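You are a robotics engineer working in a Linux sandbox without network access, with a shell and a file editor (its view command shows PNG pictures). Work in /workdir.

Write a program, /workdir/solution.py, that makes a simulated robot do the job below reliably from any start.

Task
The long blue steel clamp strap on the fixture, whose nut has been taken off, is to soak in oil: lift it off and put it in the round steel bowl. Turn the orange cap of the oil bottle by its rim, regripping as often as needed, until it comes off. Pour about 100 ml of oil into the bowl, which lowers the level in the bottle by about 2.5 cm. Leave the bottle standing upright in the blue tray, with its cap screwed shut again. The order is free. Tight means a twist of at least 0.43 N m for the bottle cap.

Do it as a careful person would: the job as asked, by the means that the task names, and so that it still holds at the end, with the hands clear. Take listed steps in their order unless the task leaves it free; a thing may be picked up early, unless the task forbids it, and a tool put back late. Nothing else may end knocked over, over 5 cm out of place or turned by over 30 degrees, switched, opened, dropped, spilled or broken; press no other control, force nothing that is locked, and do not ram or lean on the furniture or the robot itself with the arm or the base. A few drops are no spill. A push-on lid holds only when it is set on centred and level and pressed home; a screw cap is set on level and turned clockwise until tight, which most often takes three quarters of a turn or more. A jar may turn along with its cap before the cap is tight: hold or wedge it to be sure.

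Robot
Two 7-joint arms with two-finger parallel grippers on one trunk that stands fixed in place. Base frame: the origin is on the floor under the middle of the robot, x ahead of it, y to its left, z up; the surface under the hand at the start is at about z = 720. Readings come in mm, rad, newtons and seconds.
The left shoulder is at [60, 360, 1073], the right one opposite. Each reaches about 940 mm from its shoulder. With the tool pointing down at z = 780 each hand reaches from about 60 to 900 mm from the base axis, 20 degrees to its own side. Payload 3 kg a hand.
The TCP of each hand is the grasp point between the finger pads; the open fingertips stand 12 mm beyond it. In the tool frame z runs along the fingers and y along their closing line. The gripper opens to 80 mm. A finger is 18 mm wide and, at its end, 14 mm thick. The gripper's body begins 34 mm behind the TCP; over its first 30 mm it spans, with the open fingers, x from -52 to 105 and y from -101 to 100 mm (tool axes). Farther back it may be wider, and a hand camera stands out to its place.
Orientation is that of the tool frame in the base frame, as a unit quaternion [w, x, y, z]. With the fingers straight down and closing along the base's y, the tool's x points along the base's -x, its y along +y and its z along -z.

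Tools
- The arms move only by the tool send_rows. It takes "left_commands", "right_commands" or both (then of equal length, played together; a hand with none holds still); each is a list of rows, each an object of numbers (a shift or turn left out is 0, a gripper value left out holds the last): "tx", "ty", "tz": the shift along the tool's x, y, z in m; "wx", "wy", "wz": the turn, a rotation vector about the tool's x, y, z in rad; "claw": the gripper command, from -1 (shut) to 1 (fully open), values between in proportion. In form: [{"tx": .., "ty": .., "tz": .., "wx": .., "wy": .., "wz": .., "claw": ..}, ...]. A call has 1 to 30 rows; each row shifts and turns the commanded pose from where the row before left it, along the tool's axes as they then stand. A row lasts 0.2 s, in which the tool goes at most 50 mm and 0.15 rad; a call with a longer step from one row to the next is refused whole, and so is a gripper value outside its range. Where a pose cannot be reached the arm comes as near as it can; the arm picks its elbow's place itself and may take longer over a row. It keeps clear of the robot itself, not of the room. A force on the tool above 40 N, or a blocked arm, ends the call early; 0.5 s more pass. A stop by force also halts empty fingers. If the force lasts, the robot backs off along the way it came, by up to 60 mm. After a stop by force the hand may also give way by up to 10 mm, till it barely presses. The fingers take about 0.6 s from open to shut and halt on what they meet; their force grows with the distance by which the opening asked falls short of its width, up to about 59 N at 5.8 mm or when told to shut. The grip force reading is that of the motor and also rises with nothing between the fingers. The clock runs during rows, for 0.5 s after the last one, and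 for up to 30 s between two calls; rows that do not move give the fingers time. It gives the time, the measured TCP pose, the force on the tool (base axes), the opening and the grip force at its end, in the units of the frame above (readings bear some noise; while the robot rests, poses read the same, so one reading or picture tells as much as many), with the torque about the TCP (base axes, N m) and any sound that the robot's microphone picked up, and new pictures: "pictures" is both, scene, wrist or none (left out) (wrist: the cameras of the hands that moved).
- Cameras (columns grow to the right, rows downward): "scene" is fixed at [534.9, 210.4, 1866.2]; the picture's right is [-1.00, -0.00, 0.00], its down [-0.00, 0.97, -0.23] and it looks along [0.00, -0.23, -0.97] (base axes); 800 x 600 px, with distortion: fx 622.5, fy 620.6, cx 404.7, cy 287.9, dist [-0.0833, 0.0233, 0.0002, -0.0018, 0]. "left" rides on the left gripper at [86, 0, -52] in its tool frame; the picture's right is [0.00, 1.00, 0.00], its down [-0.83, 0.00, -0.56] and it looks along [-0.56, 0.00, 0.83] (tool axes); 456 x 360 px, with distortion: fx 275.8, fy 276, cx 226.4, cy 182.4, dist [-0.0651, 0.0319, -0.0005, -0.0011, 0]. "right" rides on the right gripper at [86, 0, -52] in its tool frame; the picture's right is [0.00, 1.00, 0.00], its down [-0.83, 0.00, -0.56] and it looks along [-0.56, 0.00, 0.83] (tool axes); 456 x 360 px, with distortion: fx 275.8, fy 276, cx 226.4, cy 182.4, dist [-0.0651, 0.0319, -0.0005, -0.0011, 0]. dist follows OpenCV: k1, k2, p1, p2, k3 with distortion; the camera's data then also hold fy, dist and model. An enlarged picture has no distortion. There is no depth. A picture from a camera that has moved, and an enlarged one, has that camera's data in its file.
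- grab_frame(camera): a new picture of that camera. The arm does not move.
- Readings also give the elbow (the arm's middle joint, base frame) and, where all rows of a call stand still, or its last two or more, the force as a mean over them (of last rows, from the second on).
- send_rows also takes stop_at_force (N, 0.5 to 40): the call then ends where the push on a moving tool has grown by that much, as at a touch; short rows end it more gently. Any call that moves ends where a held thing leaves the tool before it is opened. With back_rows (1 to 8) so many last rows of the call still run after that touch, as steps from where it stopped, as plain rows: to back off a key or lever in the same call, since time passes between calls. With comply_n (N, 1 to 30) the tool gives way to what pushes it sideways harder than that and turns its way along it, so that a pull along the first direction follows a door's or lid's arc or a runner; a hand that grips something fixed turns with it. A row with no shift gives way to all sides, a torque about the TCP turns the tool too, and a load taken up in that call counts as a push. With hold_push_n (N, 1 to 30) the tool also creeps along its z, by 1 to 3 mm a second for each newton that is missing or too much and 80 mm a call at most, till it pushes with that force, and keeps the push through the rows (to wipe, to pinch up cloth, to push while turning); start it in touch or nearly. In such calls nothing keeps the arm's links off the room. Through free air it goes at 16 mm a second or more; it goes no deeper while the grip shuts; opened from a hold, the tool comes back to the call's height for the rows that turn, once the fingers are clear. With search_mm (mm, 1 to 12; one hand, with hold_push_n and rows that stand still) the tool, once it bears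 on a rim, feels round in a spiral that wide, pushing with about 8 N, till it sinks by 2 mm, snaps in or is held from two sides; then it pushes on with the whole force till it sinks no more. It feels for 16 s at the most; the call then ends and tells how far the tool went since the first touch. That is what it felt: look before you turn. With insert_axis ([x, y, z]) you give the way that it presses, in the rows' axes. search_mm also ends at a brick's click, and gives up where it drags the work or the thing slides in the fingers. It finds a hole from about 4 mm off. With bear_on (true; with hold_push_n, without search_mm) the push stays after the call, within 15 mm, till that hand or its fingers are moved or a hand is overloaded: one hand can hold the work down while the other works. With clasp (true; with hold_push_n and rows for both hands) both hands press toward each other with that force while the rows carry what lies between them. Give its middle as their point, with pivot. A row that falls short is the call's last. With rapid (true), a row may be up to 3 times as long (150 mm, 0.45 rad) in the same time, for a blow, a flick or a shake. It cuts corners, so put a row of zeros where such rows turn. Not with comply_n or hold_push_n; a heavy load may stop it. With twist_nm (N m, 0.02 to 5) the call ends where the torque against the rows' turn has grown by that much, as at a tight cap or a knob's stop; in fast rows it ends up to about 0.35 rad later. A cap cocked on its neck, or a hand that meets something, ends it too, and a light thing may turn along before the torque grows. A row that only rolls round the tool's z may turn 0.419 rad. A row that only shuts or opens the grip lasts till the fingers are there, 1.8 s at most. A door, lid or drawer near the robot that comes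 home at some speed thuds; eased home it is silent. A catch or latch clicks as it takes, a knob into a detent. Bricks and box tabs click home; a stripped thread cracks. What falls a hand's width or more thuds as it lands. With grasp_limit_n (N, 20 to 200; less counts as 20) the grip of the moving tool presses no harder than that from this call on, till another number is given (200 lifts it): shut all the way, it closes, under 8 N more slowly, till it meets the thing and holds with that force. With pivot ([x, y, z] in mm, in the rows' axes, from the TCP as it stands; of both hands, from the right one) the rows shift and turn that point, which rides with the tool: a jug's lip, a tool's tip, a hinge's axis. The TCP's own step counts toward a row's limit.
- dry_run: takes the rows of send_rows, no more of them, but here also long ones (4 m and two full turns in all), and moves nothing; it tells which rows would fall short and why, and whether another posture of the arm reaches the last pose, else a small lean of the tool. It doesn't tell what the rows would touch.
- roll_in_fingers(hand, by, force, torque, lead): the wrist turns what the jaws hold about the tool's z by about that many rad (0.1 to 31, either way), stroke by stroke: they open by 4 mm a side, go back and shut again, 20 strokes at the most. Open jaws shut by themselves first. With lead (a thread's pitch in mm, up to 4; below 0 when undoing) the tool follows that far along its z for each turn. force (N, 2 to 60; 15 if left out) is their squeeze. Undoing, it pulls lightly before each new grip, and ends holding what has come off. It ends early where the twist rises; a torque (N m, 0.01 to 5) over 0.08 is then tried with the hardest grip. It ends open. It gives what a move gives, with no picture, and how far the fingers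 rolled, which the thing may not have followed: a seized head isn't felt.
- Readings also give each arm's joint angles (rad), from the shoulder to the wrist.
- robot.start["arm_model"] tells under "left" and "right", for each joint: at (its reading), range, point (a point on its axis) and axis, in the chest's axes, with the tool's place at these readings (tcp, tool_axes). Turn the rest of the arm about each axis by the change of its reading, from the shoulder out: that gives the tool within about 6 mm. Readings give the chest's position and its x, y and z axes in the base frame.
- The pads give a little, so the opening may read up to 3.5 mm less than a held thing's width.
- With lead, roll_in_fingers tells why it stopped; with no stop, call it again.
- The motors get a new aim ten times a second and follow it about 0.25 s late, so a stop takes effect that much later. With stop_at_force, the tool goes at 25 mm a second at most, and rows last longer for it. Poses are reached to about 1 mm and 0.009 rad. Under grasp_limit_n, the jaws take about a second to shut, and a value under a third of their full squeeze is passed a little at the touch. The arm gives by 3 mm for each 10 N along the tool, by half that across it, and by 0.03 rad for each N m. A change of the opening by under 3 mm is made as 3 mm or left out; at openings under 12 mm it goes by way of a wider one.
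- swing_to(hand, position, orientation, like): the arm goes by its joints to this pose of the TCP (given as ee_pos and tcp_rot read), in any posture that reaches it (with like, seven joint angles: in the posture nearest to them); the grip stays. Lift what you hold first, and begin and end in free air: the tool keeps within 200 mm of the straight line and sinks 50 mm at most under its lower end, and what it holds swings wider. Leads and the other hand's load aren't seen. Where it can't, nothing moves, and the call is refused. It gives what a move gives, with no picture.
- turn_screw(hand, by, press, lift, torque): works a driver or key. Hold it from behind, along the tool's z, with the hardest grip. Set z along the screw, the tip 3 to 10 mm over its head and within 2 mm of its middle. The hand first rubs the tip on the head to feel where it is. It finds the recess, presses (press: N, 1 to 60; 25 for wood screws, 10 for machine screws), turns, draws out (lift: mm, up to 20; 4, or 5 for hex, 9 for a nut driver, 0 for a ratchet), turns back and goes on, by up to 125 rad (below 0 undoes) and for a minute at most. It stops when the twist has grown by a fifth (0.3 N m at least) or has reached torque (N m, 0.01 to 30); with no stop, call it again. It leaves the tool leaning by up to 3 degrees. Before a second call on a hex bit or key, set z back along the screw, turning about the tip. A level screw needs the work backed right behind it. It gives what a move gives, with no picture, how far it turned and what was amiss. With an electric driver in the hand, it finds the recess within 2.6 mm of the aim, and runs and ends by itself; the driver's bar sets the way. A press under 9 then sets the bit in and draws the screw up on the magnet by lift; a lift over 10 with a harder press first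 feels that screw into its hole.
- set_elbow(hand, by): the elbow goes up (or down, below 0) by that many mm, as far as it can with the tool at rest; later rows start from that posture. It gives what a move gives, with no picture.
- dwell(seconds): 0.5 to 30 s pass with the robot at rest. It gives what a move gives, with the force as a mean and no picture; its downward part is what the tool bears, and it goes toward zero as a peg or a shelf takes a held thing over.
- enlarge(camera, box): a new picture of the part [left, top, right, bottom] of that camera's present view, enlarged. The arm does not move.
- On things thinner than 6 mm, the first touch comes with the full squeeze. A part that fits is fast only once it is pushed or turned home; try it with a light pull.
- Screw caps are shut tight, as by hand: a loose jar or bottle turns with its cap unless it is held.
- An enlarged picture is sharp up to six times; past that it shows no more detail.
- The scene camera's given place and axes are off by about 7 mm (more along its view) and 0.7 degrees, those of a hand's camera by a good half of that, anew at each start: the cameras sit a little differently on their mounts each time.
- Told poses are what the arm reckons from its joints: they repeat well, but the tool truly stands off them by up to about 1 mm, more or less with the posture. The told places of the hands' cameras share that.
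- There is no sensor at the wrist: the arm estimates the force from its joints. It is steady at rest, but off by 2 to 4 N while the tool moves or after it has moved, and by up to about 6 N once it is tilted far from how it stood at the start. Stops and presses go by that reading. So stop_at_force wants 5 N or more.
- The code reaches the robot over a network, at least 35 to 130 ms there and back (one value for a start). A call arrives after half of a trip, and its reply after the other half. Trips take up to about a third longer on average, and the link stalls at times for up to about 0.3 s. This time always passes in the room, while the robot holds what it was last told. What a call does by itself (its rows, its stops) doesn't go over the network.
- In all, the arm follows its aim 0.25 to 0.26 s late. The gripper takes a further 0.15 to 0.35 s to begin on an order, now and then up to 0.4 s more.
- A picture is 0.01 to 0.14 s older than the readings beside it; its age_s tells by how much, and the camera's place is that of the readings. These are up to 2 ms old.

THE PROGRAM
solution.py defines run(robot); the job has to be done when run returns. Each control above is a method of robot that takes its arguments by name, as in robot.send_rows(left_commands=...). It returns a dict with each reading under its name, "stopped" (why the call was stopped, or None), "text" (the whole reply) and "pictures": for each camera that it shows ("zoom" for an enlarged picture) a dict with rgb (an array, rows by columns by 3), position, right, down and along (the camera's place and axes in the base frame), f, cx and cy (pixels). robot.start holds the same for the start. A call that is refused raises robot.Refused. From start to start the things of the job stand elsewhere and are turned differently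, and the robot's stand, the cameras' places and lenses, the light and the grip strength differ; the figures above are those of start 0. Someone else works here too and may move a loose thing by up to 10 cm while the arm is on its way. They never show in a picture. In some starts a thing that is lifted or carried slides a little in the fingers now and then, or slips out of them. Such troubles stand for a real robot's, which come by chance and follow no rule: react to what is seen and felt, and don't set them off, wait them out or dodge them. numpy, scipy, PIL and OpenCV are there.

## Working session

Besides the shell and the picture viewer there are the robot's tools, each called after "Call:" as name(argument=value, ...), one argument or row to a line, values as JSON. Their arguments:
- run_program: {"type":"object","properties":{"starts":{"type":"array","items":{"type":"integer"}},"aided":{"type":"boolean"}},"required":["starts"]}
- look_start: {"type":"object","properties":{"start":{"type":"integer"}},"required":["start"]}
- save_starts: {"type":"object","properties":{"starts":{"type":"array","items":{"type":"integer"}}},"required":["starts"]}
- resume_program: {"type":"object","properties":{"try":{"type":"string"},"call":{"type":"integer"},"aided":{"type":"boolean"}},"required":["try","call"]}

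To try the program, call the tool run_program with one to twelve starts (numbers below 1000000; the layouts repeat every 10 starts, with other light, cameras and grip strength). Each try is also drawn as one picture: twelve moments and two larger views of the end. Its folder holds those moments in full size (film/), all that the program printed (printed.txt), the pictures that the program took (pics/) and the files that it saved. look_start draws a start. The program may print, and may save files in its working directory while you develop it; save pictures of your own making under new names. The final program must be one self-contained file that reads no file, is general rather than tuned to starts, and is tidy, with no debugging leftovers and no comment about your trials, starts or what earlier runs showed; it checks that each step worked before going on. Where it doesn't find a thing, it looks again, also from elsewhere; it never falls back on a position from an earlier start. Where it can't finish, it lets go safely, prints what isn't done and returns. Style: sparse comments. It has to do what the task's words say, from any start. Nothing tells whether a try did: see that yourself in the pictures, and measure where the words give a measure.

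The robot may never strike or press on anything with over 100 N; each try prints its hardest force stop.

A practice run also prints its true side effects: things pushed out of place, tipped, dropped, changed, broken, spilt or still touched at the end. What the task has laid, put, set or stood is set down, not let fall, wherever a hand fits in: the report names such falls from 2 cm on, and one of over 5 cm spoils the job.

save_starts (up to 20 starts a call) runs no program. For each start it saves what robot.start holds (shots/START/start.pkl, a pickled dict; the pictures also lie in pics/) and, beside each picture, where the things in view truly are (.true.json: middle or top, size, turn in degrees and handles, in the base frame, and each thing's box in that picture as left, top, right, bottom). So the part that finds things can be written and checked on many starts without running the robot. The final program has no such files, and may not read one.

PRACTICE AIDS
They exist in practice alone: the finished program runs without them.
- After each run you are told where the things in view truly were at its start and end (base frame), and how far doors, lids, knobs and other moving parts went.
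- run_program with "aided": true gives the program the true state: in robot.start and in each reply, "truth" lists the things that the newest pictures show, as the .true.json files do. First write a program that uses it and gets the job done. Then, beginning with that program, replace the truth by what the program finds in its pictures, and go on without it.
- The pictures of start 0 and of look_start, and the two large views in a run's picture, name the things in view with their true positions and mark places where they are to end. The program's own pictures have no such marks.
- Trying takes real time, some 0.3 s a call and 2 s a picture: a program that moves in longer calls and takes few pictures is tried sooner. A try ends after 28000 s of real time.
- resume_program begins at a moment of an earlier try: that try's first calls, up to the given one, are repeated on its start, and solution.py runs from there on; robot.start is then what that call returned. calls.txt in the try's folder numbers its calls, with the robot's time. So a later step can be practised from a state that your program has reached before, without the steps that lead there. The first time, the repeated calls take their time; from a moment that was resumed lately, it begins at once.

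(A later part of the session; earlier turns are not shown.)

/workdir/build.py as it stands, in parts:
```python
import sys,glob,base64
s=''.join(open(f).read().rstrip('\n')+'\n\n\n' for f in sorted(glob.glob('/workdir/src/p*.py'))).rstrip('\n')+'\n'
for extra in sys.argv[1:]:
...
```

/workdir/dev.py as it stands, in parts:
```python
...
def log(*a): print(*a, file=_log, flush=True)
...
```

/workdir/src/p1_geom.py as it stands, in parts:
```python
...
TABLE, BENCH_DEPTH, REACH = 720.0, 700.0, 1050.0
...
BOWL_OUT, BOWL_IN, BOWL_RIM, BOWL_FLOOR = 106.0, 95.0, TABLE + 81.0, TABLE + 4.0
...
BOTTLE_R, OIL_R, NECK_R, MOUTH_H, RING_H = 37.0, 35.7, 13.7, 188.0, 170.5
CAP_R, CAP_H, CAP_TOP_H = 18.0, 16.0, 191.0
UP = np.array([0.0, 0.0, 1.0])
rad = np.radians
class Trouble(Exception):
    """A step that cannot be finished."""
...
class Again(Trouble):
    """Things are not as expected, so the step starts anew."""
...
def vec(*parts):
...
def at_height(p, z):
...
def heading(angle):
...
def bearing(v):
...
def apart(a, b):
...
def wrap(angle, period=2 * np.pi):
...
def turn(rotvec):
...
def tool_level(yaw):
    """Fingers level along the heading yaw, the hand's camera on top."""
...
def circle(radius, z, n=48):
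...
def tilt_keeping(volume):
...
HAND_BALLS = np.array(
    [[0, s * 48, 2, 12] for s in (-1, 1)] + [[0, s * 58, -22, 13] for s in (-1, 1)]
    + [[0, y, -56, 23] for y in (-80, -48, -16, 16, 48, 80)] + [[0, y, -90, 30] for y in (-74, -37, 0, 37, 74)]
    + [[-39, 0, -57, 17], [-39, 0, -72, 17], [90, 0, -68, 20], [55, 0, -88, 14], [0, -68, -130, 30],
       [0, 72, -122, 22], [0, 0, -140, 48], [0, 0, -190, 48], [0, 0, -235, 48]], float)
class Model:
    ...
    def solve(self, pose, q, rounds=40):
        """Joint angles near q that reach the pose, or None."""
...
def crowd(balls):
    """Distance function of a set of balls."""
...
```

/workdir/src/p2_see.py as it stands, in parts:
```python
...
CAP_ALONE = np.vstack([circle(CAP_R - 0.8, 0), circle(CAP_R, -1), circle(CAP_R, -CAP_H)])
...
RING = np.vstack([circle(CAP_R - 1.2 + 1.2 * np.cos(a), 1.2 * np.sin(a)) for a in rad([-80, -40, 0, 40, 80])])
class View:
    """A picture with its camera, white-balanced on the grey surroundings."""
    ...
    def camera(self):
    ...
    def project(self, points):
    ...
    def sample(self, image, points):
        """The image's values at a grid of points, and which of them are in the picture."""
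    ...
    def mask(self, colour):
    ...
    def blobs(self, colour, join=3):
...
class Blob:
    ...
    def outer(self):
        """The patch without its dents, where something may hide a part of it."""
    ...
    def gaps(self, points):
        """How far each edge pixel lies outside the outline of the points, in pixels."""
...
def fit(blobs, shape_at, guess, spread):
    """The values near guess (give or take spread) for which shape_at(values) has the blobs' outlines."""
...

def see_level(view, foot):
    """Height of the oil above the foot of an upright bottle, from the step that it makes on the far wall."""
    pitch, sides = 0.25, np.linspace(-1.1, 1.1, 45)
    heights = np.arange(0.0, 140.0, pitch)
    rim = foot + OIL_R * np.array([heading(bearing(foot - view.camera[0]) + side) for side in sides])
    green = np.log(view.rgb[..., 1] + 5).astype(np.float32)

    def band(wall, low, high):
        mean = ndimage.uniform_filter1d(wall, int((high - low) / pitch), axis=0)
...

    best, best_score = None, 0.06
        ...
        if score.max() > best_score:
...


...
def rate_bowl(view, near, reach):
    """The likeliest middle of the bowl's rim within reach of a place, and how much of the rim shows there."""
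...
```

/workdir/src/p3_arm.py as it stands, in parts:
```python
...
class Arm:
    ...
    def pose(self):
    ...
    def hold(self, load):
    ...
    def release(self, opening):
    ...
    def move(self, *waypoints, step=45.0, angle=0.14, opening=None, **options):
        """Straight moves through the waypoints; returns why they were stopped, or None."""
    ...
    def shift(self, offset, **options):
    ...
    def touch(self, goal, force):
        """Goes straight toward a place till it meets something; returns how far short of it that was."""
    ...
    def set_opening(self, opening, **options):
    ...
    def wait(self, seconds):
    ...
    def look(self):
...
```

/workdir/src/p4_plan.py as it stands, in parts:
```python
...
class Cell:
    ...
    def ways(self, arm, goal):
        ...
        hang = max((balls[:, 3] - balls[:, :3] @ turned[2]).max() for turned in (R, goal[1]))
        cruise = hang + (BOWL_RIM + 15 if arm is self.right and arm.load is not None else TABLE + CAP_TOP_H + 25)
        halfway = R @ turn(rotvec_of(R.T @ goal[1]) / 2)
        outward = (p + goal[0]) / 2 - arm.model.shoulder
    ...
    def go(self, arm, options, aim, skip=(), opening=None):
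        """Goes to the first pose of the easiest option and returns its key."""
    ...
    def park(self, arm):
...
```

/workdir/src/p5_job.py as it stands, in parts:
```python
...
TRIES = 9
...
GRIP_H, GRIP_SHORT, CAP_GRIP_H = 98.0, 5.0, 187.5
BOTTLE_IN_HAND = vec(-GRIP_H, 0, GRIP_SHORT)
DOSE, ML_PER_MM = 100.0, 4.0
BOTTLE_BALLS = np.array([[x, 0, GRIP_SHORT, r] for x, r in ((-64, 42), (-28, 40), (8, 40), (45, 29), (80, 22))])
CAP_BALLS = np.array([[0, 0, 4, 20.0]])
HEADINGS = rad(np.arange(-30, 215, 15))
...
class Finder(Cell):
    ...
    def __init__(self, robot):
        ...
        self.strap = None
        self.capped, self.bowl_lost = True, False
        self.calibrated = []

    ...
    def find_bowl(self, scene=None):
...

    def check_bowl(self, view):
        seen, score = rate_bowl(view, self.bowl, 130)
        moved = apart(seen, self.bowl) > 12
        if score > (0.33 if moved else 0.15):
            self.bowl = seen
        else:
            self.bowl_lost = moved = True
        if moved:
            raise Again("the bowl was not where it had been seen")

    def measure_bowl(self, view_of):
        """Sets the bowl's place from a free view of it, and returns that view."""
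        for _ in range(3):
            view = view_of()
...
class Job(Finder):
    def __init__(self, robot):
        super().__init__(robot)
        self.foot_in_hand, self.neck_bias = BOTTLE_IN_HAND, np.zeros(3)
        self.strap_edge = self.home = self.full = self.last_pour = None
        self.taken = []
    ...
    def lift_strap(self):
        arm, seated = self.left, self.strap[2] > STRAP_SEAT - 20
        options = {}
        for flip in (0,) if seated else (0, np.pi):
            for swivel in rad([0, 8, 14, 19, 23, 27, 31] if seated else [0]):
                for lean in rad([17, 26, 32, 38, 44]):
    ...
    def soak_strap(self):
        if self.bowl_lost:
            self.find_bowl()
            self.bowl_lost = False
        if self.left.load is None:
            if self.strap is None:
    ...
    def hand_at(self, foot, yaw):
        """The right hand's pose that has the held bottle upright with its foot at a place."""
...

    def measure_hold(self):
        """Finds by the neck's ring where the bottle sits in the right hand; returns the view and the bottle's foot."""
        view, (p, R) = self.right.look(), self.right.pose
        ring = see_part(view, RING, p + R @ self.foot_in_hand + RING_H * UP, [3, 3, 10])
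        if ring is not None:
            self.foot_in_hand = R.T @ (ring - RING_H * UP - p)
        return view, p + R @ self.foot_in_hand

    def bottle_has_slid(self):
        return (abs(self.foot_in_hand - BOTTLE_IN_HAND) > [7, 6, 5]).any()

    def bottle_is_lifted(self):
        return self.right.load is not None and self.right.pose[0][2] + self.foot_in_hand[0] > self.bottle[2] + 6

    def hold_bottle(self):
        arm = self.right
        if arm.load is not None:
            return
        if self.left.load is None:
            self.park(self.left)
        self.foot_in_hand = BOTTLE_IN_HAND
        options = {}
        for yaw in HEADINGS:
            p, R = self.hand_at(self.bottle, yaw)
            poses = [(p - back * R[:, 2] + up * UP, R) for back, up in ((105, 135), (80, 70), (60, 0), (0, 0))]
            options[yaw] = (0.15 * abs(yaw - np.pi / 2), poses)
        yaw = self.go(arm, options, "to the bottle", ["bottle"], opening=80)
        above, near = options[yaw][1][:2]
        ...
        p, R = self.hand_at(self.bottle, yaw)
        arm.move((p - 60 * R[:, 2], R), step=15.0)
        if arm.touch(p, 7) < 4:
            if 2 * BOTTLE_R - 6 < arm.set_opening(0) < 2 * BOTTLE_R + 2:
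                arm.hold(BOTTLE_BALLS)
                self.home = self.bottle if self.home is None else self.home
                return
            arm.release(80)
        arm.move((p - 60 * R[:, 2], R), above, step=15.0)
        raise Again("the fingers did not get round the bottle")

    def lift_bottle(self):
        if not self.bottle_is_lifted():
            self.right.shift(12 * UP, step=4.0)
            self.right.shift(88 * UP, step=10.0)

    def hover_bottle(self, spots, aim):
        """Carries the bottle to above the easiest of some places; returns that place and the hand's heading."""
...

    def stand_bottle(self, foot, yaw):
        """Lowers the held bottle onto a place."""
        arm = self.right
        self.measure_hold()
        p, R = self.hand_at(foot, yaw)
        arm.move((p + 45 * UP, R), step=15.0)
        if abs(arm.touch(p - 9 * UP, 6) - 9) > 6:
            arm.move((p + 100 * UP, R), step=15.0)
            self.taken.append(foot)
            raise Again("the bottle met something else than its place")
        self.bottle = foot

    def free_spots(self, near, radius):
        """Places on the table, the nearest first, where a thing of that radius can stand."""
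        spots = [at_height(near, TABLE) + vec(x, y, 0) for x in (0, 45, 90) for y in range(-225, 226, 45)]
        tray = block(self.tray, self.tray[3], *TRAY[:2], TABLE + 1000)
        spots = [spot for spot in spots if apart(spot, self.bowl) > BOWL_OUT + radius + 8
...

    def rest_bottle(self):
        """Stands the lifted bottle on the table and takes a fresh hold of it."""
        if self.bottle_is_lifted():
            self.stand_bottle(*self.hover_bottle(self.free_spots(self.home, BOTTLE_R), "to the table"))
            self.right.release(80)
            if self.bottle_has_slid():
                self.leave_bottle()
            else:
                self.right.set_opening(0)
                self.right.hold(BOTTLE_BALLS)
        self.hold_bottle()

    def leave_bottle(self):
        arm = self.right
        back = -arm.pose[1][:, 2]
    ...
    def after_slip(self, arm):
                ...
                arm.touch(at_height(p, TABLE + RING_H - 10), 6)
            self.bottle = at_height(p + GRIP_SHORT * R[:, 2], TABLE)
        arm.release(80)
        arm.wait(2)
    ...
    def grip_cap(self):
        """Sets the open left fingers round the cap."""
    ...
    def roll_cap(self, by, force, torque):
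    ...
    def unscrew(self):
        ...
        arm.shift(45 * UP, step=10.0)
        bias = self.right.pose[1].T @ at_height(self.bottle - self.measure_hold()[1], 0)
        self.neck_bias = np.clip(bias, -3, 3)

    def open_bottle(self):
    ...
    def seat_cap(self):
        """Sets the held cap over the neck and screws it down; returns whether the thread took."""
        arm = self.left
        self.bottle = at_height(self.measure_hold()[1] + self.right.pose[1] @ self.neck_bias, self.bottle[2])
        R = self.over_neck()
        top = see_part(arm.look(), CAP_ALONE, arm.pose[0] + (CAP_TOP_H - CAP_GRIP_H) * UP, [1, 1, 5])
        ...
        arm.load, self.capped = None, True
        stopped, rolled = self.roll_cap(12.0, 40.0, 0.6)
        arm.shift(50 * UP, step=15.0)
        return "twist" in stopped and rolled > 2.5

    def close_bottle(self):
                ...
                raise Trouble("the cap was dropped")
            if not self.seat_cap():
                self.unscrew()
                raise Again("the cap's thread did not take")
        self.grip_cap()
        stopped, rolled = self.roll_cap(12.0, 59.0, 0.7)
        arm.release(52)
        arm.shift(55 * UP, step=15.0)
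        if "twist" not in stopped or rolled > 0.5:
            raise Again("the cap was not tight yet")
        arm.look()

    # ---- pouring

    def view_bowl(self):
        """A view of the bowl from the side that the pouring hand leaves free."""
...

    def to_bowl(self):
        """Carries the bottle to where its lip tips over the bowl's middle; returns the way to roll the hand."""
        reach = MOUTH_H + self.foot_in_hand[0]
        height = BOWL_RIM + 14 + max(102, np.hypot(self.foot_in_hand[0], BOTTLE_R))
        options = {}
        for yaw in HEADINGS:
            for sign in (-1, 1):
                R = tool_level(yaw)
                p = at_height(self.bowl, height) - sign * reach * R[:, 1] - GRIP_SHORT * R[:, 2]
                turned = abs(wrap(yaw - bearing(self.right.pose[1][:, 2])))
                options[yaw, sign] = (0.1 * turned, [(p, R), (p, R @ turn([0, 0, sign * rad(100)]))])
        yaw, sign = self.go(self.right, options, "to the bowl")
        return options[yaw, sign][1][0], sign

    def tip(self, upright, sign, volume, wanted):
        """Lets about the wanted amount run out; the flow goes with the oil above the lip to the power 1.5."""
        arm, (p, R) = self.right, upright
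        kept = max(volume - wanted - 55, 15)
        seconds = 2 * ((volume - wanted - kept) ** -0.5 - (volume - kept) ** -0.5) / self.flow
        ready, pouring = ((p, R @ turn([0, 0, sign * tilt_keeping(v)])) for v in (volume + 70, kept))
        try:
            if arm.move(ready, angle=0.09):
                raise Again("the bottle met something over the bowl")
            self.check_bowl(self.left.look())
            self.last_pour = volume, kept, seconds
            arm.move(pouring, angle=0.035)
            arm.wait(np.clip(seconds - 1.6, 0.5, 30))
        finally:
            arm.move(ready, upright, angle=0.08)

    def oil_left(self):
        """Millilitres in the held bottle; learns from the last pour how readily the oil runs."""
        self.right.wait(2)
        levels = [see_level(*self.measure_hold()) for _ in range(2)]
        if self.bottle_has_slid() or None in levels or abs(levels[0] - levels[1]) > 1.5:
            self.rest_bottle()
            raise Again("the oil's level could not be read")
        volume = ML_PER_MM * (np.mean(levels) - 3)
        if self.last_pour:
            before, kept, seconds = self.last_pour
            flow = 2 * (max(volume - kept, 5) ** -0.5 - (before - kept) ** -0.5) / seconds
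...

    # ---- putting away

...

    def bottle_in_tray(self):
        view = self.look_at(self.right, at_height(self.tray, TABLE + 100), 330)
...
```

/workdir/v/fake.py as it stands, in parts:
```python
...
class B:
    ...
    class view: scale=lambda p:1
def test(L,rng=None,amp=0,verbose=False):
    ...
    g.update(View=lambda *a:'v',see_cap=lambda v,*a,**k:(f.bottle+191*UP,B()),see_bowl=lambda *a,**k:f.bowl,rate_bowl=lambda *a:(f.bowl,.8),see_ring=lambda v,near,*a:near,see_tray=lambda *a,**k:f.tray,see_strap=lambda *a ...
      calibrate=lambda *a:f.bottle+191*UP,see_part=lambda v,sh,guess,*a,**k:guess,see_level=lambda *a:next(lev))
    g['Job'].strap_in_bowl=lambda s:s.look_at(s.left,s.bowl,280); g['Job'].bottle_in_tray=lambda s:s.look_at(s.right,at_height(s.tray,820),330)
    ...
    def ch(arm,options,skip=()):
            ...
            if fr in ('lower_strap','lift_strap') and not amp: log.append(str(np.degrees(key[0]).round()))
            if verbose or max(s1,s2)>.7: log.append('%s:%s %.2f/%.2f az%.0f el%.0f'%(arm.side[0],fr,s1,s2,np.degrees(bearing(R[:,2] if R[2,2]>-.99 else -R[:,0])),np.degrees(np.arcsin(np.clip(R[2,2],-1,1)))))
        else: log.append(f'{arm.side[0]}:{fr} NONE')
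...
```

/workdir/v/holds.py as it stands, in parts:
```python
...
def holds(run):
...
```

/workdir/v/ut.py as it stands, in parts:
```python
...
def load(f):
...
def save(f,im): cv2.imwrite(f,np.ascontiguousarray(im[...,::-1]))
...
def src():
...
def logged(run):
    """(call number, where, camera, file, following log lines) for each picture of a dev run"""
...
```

```bash
cd /workdir && python3 - <<'E'
def sub(f,old,new):
    s=open(f).read(); assert old in s,old; open(f,'w').write(s.replace(old,new))
sub('src/p2_see.py','def see_level(view, foot):','''def see_held_ring(view, near):
    """The middle of the ring on the bottle between the fingers, at or below a place, or None."""
    place, axes = view.camera
    best, best_score = None, 0.7
    for blob in view.blobs("orange"):
        x, y, width, height = cv2.boundingRect(blob.contour)
        ray = axes @ np.linalg.solve(view.K, [x + width / 2, y + height - 0.12 * width, 1])
        guess, blob = place + ray * 2 * CAP_R * view.f / width, blob.outer()
        if apart(guess, near) > 30 or len(blob.edge) < 12:
            continue
        for shape in (RING, np.vstack([RING, CAP_ALONE + (CAP_TOP_H - RING_H) * UP])):
            def shape_at(values):
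                return shape @ turn(values[3] * axes[:, 0]).T + values[:3]

            values = fit([blob], shape_at, [*guess, 0], [10, 10, 10, 0.05])
            fill = np.ptp(blob.edge[:, 0]) / np.ptp(view.project(shape_at(values))[:, 0])
            score = np.mean(abs(blob.gaps(shape_at(values))) < 2.0) * min(fill, 1 / fill)
            if score > best_score:
                best, best_score = values[:3], score
    return best


def see_level(view, foot):''')
E
cat > v/t_ring.py <<'E'
import sys,time; sys.path.insert(0,'v')
from holds import *
g=src(); globals().update(g); np.set_printoptions(precision=1,suppress=True,linewidth=200)
class A: pass
a=A(); a.mount_error=pickle.load(open('runs/015_start39/state_40_open_bottle.pkl','rb'))[1]['right'][0]['mount_error']
ims=[]
for x in logged('016_start39'):
    if 'measure_hold' in x[1]:
        v=View(load(x[3]),a); t=time.time(); true=vec(321,-121,890.5); r=see_held_ring(v,true); print(x[0],None if r is None else r-true,'%.1fs'%(time.time()-t),end=' | ')
        im=np.clip(v.rgb,0,255).astype(np.uint8)
        for b in v.blobs('orange'):
            for p in b.contour[:,0]: im[p[1],p[0]]=(0,0,255)
        if r is not None: cv2.polylines(im,[cv2.convexHull((v.project(RING+r)).astype(np.int32))],True,(0,255,0),1)
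        ims.append(im[:,108:348])
ims+=[ims[0]*0]*(-len(ims)%7); save('/tmp/m.png',np.vstack([np.hstack(ims[i:i+7]) for i in range(0,len(ims),7)]))
E
python3 v/t_ring.py
```

```text
11 [ 2.  -1.1  0.7] 0.1s | 13 [ 1.6 -0.1  0.3] 0.2s | 15 [ 1.7 -0.4  0.5] 0.1s | 17 [ 1.7 -0.6  0.2] 0.1s | 19 [ 1.4 -0.4  0.3] 0.1s | 21 [ 1.4 -0.3  0.3] 0.1s | 23 [ 1.6 -0.4  0.2] 0.1s | 25 [ 1.7 -0.4  0.4] 0.1s | 27 [ 1.6 -0.3  0.6] 0.1s | 39 [-0.1  6.   5.1] 0.1s | 45 None 0.0s | 47 [ 1.6 -0.4  0.3] 0.0s | 49 [ 1.7 -0.3  0.5] 0.1s | 51 [ 1.4 -0.4  0.4] 0.1s | 53 [ 1.6 -0.4  0.4] 0.1s | 55 [ 1.5 -0.7  0.4] 0.1s | 57 [ 1.8 -0.3  0.7] 0.1s | 59 [ 1.8 -0.4  0.6] 0.1s | 61 [ 1.5 -0.4  0.6] 0.1s | 
```

View /tmp/m.png

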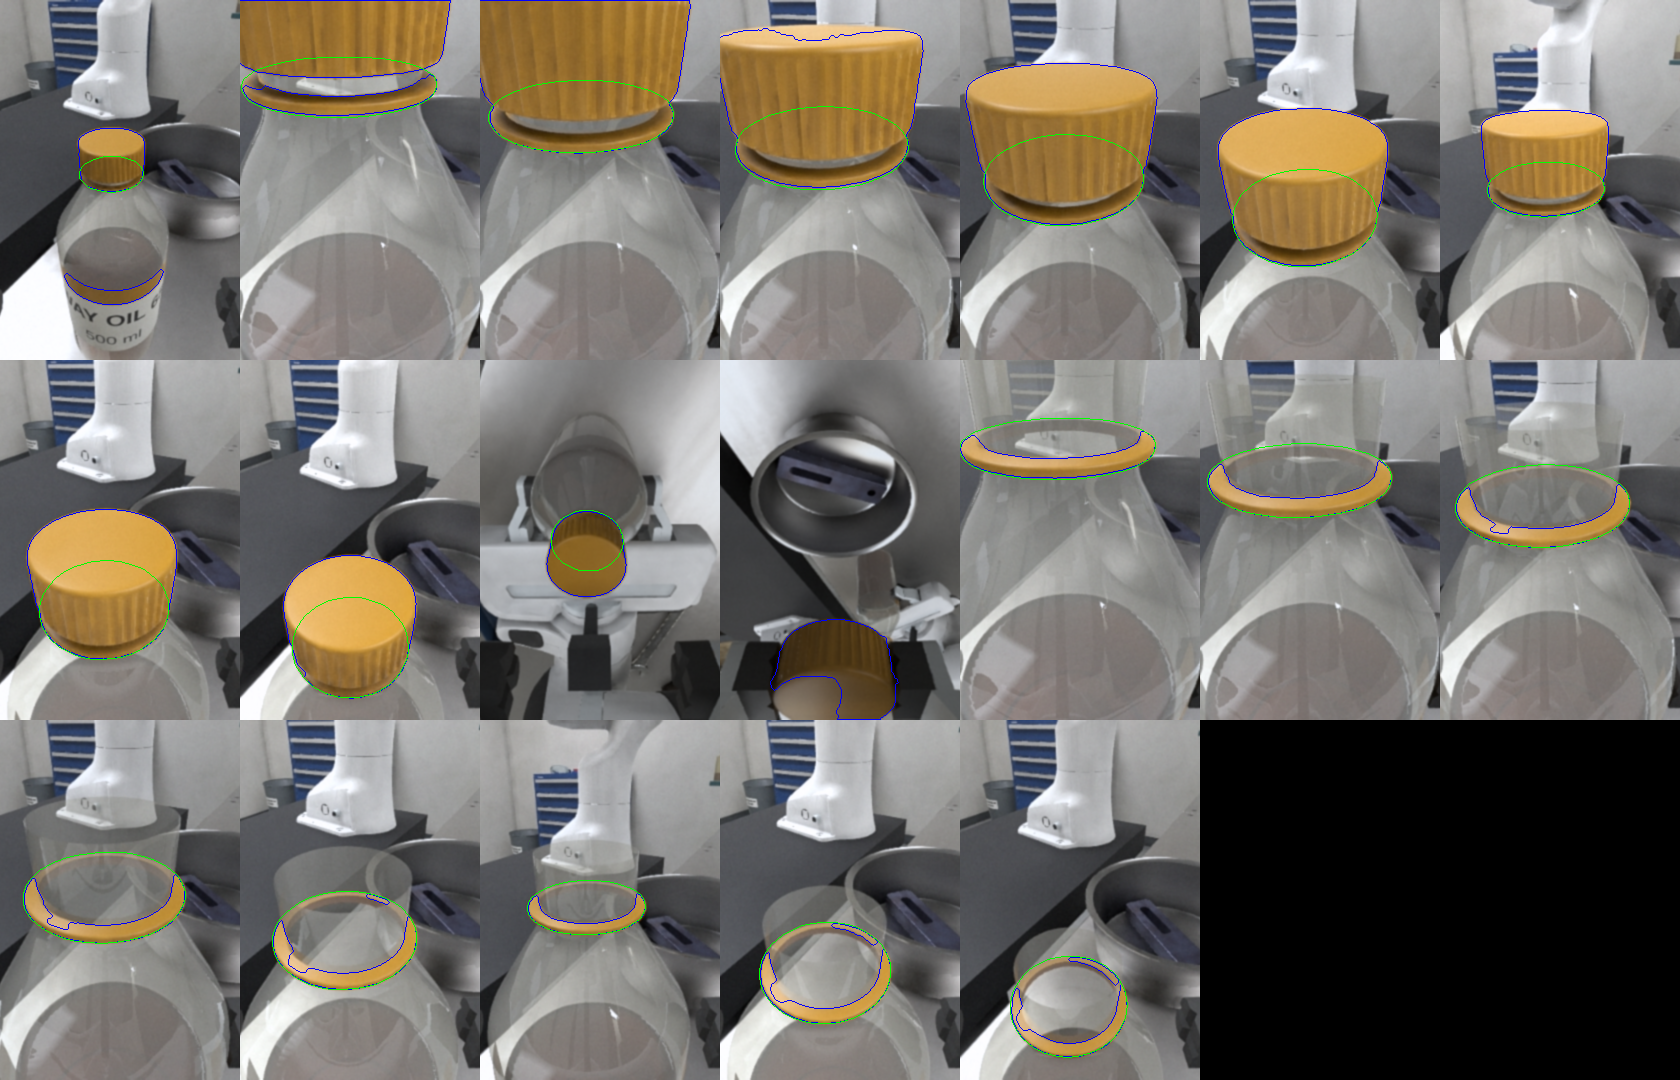

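```bash
cd /workdir && cat > v/ed.py <<'E'
G,S,A,P,J=['/workdir/src/'+f for f in ('p1_geom.py','p2_see.py','p3_arm.py','p4_plan.py','p5_job.py')]
def sub(f,old,new):
    s=open(f).read(); assert s.count(old)==1,(s.count(old),old); open(f,'w').write(s.replace(old,new))
def cut(f,a,b,new):
    s=open(f).read(); i=s.index(a); j=s.index(b,i) if b else len(s); open(f,'w').write(s[:i]+new+s[j:])
E
python3 - <<'E'
import sys; sys.path.insert(0,'v')
from ed import *
sub(S,'def see_level(view, foot):','''def see_cap_gap(view, ring):
    """How much bare neck shows above the ring, seen from the side, at the most."""
    pitch, sides = 0.2, np.linspace(-0.8, 0.8, 21)
    rim = ring + CAP_R * np.array([heading(bearing(view.camera[0] - ring) + side) for side in sides])
    orange, _ = view.sample(view.mask("orange").astype(np.float32), rim + np.arange(1, 10, pitch)[:, None, None] * UP)
    return float(ndimage.median_filter((1 - orange).sum(0) * pitch, 7).max())


def see_level(view, foot):''')
E
cat > v/t_gap.py <<'E'
import sys,time; sys.path.insert(0,'v')
from holds import *
g=src(); globals().update(g); np.set_printoptions(precision=1,suppress=True,linewidth=200)
class A: pass
for run in sys.argv[1:]:
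    out=[]
    for n,w,f,tb,tcp,err in holds(run):
        a=A(); a.mount_error=err; v=View(load(f),a); r=see_held_ring(v,tcp)
        out.append('None' if r is None else '%s%.0f/%.1f'%('CAP ' if 'put_away' in w else '',np.linalg.norm(r-tb[:3]-76.5*UP),see_cap_gap(v,r)))
    print(run,*out[:1],*out[-5:])
E
python3 v/t_gap.py $(ls runs | grep ^015)
```

```text
015_start20 1/7.8 1/7.7 1/7.7 1/7.8 0/7.7 CAP 1/2.4
015_start27 1/7.8 2/7.9 2/8.0 1/7.8 2/7.8 CAP 2/2.4
015_start28 2/7.6 2/7.6 2/7.6 2/7.6 1/7.6 CAP 1/2.2
015_start30 1/7.7 3/7.1 3/7.1 3/6.7 1/7.7 CAP 1/2.1
015_start31 2/7.6 2/6.6 2/6.7 1/8.0 3/7.9 CAP 3/2.2
015_start32 2/7.7 2/7.8 2/7.8 2/7.6 2/7.7 CAP 2/2.4
015_start33 2/7.5 3/7.5 3/7.5 3/7.6 2/7.4 CAP 2/2.2
015_start34 2/7.4 2/7.2 2/7.2 2/6.6 1/7.4 CAP 2/2.2
015_start35 3/7.4 2/7.6 2/7.6 2/7.5 2/7.4 CAP 3/2.2
015_start36 0/7.8 1/7.8 1/7.8 1/7.8 1/7.8 CAP 1/2.2
015_start37 4/7.5 4/7.7 4/7.6 4/7.5 4/7.5 CAP 4/2.2
015_start39 1/7.5 1/7.6 1/7.6 1/7.4 2/7.3 CAP 2/2.0
```

```bash
cd /workdir && python3 - <<'E'
import sys; sys.path.insert(0,'v')
from ed import *
sub(P,'''        cruise = hang + (BOWL_RIM + 15 if arm is self.right and arm.load is not None else TABLE + CAP_TOP_H + 25)
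''','''        cruise = hang + TABLE + CAP_TOP_H + 25
        if arm is self.right and arm.load is not None:
            cruise = max(hang + BOWL_RIM + 15, p[2], goal[0][2])
''')
sub(J,'''        self.foot_in_hand, self.neck_bias = BOTTLE_IN_HAND, np.zeros(3)
''','''        self.foot_in_hand = self.stood_in_hand = BOTTLE_IN_HAND
        self.neck_bias = np.zeros(3)
        self.lifted = False
''')
sub(J,'''        self.capped, self.bowl_lost = True, False
''','''        self.capped, self.bowl_doubted = True, False
''')
cut(J,'    def check_bowl(self, view):','    def measure_bowl','''    def check_bowl(self, view):
        """Makes sure that the bowl is still there; one that stays hidden after a second look counts as there."""
        seen, score = rate_bowl(view, self.bowl, 130)
        moved = apart(seen, self.bowl) > 12
        if score > (0.33 if moved else 0.15):
            self.bowl, self.bowl_doubted = seen, False
            if moved:
                raise Again("the bowl had been moved")
        elif not self.bowl_doubted:
            self.bowl_doubted = True
            raise Again("the bowl was not where it had been seen")

''')
sub(J,'''        if self.bowl_lost:
            self.find_bowl()
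            self.bowl_lost = False
''','''        if self.bowl_doubted:
            self.park(self.left)
            self.find_bowl()
''')
cut(J,'    def measure_hold(self):','    def hold_bottle(self):','''    def measure_hold(self):
        """Finds by the neck's ring where the bottle sits in the right hand; returns the view."""
        arm = self.right
        view, (p, R) = arm.look(), arm.pose
        ring = see_held_ring(view, p)
        if ring is not None:
            self.foot_in_hand = R.T @ (ring - RING_H * UP - p)
            if arm.load is not None:
                arm.load = BOTTLE_BALLS + [*self.foot_in_hand, 0]
        return view

    def held_foot(self, offset=0):
        p, R = self.right.pose
        return p + R @ (self.foot_in_hand + offset)

    def grip_bottle(self, yaw):
        """Slides the open fingers round the standing bottle and shuts them."""
        arm, self.foot_in_hand = self.right, BOTTLE_IN_HAND
        if arm.touch(self.hand_at(self.bottle, yaw)[0], 7) < 4:
            if -6 < arm.set_opening(0) - 2 * BOTTLE_R < 2:
                arm.hold(BOTTLE_BALLS + [*BOTTLE_IN_HAND, 0])
                return
            arm.release(80)
        self.leave_bottle()
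        raise Again("the fingers did not get round the bottle")

''')
sub(J,'BOTTLE_BALLS = np.array([[x, 0, GRIP_SHORT, r] for x, r in ((-64, 42), (-28, 40), (8, 40), (45, 29), (80, 22))])',
 'BOTTLE_BALLS = np.array([[x, 0, 0, r] for x, r in ((34, 42), (70, 40), (106, 40), (143, 29), (178, 22))], float)')
cut(J,'''        arm.move((p - 60 * R[:, 2], R), step=15.0)
        if arm.touch(p, 7) < 4:''','    def hover_bottle','''        arm.move((p - 60 * R[:, 2], R), step=15.0)
        self.grip_bottle(yaw)
        self.home = self.bottle

    def lift_bottle(self):
        if not self.lifted:
            self.measure_hold()
            self.stood_in_hand, self.lifted = self.foot_in_hand, True
            self.right.shift(12 * UP, step=4.0)
            self.right.shift(88 * UP, step=10.0)
        self.measure_hold()

''')
cut(J,'    def stand_bottle(self','    def free_spots','''    def stand_bottle(self, foot, yaw):
        """Lowers the held bottle onto a place and opens the fingers."""
        arm = self.right
        self.measure_hold()
        p, R = self.hand_at(foot, yaw)
        arm.move((p + 45 * UP, R), step=15.0)
        arm.touch(p - 9 * UP, 6)
        self.measure_hold()
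        if abs(self.held_foot()[2] - foot[2]) > 5:
            arm.shift(70 * UP, step=15.0)
            self.taken.append(foot)
            raise Again("the bottle met something else than its place")
        arm.release(80)
        self.bottle, self.lifted = foot, False

''')
cut(J,'    def rest_bottle(self):','    def leave_bottle','''    def rest_bottle(self):
        """Stands the lifted bottle on the table and takes a fresh hold of it."""
        if self.lifted:
            foot, yaw = self.hover_bottle(self.free_spots(self.home, BOTTLE_R), "to the table")
            self.stand_bottle(foot, yaw)
            self.measure_hold()
            self.bottle = at_height(self.held_foot(self.neck_bias), TABLE)
            self.grip_bottle(yaw)
        self.hold_bottle()

''')
sub(J,'''            self.bottle = at_height(p + GRIP_SHORT * R[:, 2], TABLE)
''','''            self.bottle, self.lifted = at_height(p + GRIP_SHORT * R[:, 2], TABLE), False
''')
sub(J,'''        bias = self.right.pose[1].T @ at_height(self.bottle - self.measure_hold()[1], 0)
        self.neck_bias = np.clip(bias, -3, 3)
''','''        self.measure_hold()
        self.neck_bias = np.clip(self.right.pose[1].T @ at_height(self.bottle - self.held_foot(), 0), -4, 4)
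''')
sub(J,'''        self.bottle = at_height(self.measure_hold()[1] + self.right.pose[1] @ self.neck_bias, self.bottle[2])
''','''        self.measure_hold()
        self.bottle = at_height(self.held_foot(self.neck_bias), self.bottle[2])
''')
sub(J,'''        """Sets the held cap over the neck and screws it down; returns whether the thread took."""''','''        """Sets the held cap over the neck and runs it down lightly."""''')
sub(J,'''        stopped, rolled = self.roll_cap(12.0, 40.0, 0.6)
        arm.shift(50 * UP, step=15.0)
        return "twist" in stopped and rolled > 2.5
''','''        self.roll_cap(12.0, 30.0, 0.2)
        arm.shift(50 * UP, step=15.0)

    def cap_is_home(self):
        view = self.measure_hold()
        return see_cap_gap(view, self.held_foot() + RING_H * UP) < 3.3
''')
cut(J,'''            if not self.seat_cap():''','    # ---- pouring','''            self.seat_cap()
        if not self.cap_is_home():
            self.unscrew()
            raise Again("the cap's thread did not take")
        for _ in range(3):
            self.grip_cap()
            stopped, rolled = self.roll_cap(12.0, 59.0, 0.7)
            arm.release(52)
            arm.shift(55 * UP, step=15.0)
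            if "twist" in stopped and rolled < 1 and self.cap_is_home():
                return
        raise Trouble("the cap does not get tight")

''')
cut(J,'    def to_bowl(self):','    # ---- putting away','''    def to_bowl(self):
        """Carries the bottle to where its lip tips over the bowl's middle; returns the pose and the way to roll."""
        arm, (q, Q) = self.right, self.left.pose
        reach = MOUTH_H + self.foot_in_hand[0]
        rim = self.bowl + circle(BOWL_IN, 0, 20)
        sight_lines = np.linspace(rim, q + Q @ self.left.camera_place, 14)
        balls, options = np.vstack([HAND_BALLS, arm.load]), {}
        for yaw in HEADINGS:
            for sign in (-1, 1):
                R = tool_level(yaw)
                p = at_height(self.bowl, POUR_HEIGHT) - sign * reach * R[:, 1] - GRIP_SHORT * R[:, 2]
                tipped = R @ turn([0, 0, sign * rad(80)])
                hand = crowd(np.column_stack([balls[:, :3] @ tipped.T + p, balls[:, 3]]))
                hidden = np.any([hand(points) < 0 for points in sight_lines], axis=0).mean()
                cost = 0.1 * abs(wrap(yaw - bearing(arm.pose[1][:, 2]))) + 2 * max(hidden - 0.45, 0)
                options[yaw, sign] = (cost, [(p + 40 * UP, R), (p, tipped), (p, R @ turn([0, 0, sign * rad(100)]))])
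        yaw, sign = self.go(arm, options, "to the bowl")
        return options[yaw, sign][1][0], sign

    def tip(self, upright, sign, volume, wanted):
        """Lets about the wanted amount run out; the flow goes with the oil above the lip to the power 1.5."""
        arm, p, R = self.right, at_height(upright[0], POUR_HEIGHT), upright[1]
        kept = max(volume - wanted - 55, 15)
        seconds = 2 * ((volume - wanted - kept) ** -0.5 - (volume - kept) ** -0.5) / self.flow
        ready, pouring = ((p, R @ turn([0, 0, sign * tilt_keeping(v)])) for v in (volume + 70, kept))
        try:
            if arm.move(ready, angle=0.09):
                raise Again("the bottle met something over the bowl")
            self.check_bowl(self.left.look())
            self.last_pour = volume, kept, seconds
            arm.move(pouring, angle=0.035)
            arm.wait(np.clip(seconds - 1.6, 0.5, 30))
        finally:
            arm.move(ready, upright, angle=0.08)

    def oil_left(self):
        """Millilitres in the held bottle; learns from the last pour how readily the oil runs."""
        self.right.wait(2)
        levels = []
        for _ in range(2):
            view = self.measure_hold()
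            # The bottle may lean in the fingers: its ring then moves, but hardly its wall at the oil's level.
            levels.append(see_level(view, self.held_foot((self.stood_in_hand - self.foot_in_hand) * [0, 1, 1])))
        if (abs(self.foot_in_hand - self.stood_in_hand) > [18, 7, 7]).any():
            self.rest_bottle()
            raise Again("the bottle keeps sliding in the fingers")
        if None in levels or abs(levels[0] - levels[1]) > 1.5:
            self.rest_bottle()
            raise Again("the oil's level could not be read")
        volume = ML_PER_MM * (np.mean(levels) - 3)
        if self.last_pour:
            before, kept, seconds = self.last_pour
            flow = 2 * (max(volume - kept, 5) ** -0.5 - (before - kept) ** -0.5) / seconds
            self.flow, self.last_pour = np.clip(flow, 0.6 * self.flow, 3 * self.flow), None
        return volume

    def pour(self):
        if self.capped:
            raise Trouble("the bottle is still shut")
        if self.lifted:
            self.hover_bottle(self.free_spots(self.home, BOTTLE_R), "aside")
        self.measure_bowl(self.view_bowl)
        self.hold_bottle()
        self.lift_bottle()
        upright, sign = self.to_bowl()
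        for _ in range(TRIES):
            volume = self.oil_left()
            self.full = self.full or volume
            wanted = DOSE - (self.full - volume)
            if wanted < 6:
                return
            self.tip(upright, sign, volume, wanted * (0.7 if wanted > 50 else 1.0))
        raise Trouble(f"only {DOSE - wanted:.0f} ml ran out")

''')
sub(J,'DOSE, ML_PER_MM = 100.0, 4.0','DOSE, ML_PER_MM, POUR_HEIGHT = 100.0, 4.0, BOWL_RIM + 118')
sub(J,'''        if not self.bottle_is_lifted():
            self.hold_bottle()
            self.park(self.left)
            self.lift_bottle()
''','''        self.hold_bottle()
        self.park(self.left)
        self.lift_bottle()
''')
sub(J,'''        self.right.release(80)
        self.leave_bottle()
        self.park(self.left)''','''        self.leave_bottle()
        self.park(self.left)''')
sub(J,'''            if self.bottle_is_lifted():
''','''            if self.lifted:
''')
sub(J,'''        options = {}
        for rank, foot in enumerate(spots):
''','''        self.measure_hold()
        options = {}
        for rank, foot in enumerate(spots):
''')
sub(J,'''            self.right.shift(88 * UP, step=10.0)
        self.measure_hold()
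''','''            self.right.shift(88 * UP, step=10.0)
''')
sub(J,'''        arm, (q, Q) = self.right, self.left.pose
        reach''','''        self.measure_hold()
        arm, (q, Q) = self.right, self.left.pose
        reach''')
s=open('v/fake.py').read()
s=s.replace("see_level=lambda *a:next(lev))","see_level=lambda *a:next(lev),see_held_ring=lambda *a:None,see_cap_gap=lambda *a:2)")
s=s.replace("if verbose or max","if fr=='to_bowl': log.append('pour %.0f/%d cost %.2f'%(np.degrees(key[0][0]),key[0][1],options[key[0]][0]))\n            if verbose or max")
s=s.replace("    def bottle_in","    def bottle_in")
open('v/fake.py','w').write(s)
E
grep -n "bottle_is_lifted\|bowl_lost\|bottle_has_slid" src/*.py; OMP_NUM_THREADS=1 timeout 550 python3 v/fake.py 0 10 2>&1 | cut -c1-300 | sed -e 's/bot .*calls/calls/'
```

```text
0 ok calls 76 rows 722 pics 41 slack 0.21 16s | [ 0.  0. 26.] ; [-20.   0.   0.] ; pour 105/-1 cost 0.00
1 ok calls 78 rows 758 pics 41 slack 0.20 18s | [ 0.  0. 26.] ; [-40.  18.   8.] ; pour 105/-1 cost 0.05
3 ok calls 76 rows 757 pics 41 slack 0.18 13s | [ 0.  0. 32.] ; [-20.   0.   0.] ; pour 90/-1 cost 0.00
2 ok calls 76 rows 753 pics 41 slack 0.21 17s | [ 0. 19. 44.] ; [20.  0.  0.] ; pour 90/1 cost 0.00
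5 ok calls 76 rows 752 pics 41 slack 0.10 14s | [ 0.  0. 38.] ; [-20.   0.   0.] ; l:lower_strap 0.25/0.75 az-20 el-90 ; pour 105/-1 cost 0.00
4 ok calls 78 rows 788 pics 41 slack 0.15 18s | [ 0.  0. 26.] ; [-40.   0.   0.] ; pour 105/-1 cost 0.00
6 ok calls 77 rows 793 pics 41 slack 0.21 15s | [ 0.  0. 26.] ; [-20.   0.   0.] ; pour 105/-1 cost 0.00
7 ok calls 76 rows 754 pics 41 slack 0.11 15s | [ 0.  0. 32.] ; [40.  9.  0.] ; pour 90/1 cost 0.00
8 ok calls 77 rows 787 pics 41 slack 0.01 17s | [ 0.  0. 32.] ; [-20.  26.   0.] ; l:lower_strap 0.16/1.09 az160 el-64 ; pour 120/-1 cost 0.00
9 ok calls 77 rows 753 pics 41 slack 0.11 14s | [ 0.  0. 26.] ; [-40.   0.   0.] ; l:lower_strap 0.17/0.71 az-40 el-90 ; pour 135/-1 cost 0.00
```

```bash
cd /workdir && wc -l src/*.py && ls runs | tail -20
```

```text
  235 src/p1_geom.py
  333 src/p2_see.py
  122 src/p3_arm.py
  129 src/p4_plan.py
  631 src/p5_job.py
 1450 total
011_start23
011_start24
011_start25
011_start26
011_start27
011_start28
011_start29
015_start20
015_start27
015_start28
015_start30
015_start31
015_start32
015_start33
015_start34
015_start35
015_start36
015_start37
015_start39
016_start39
```

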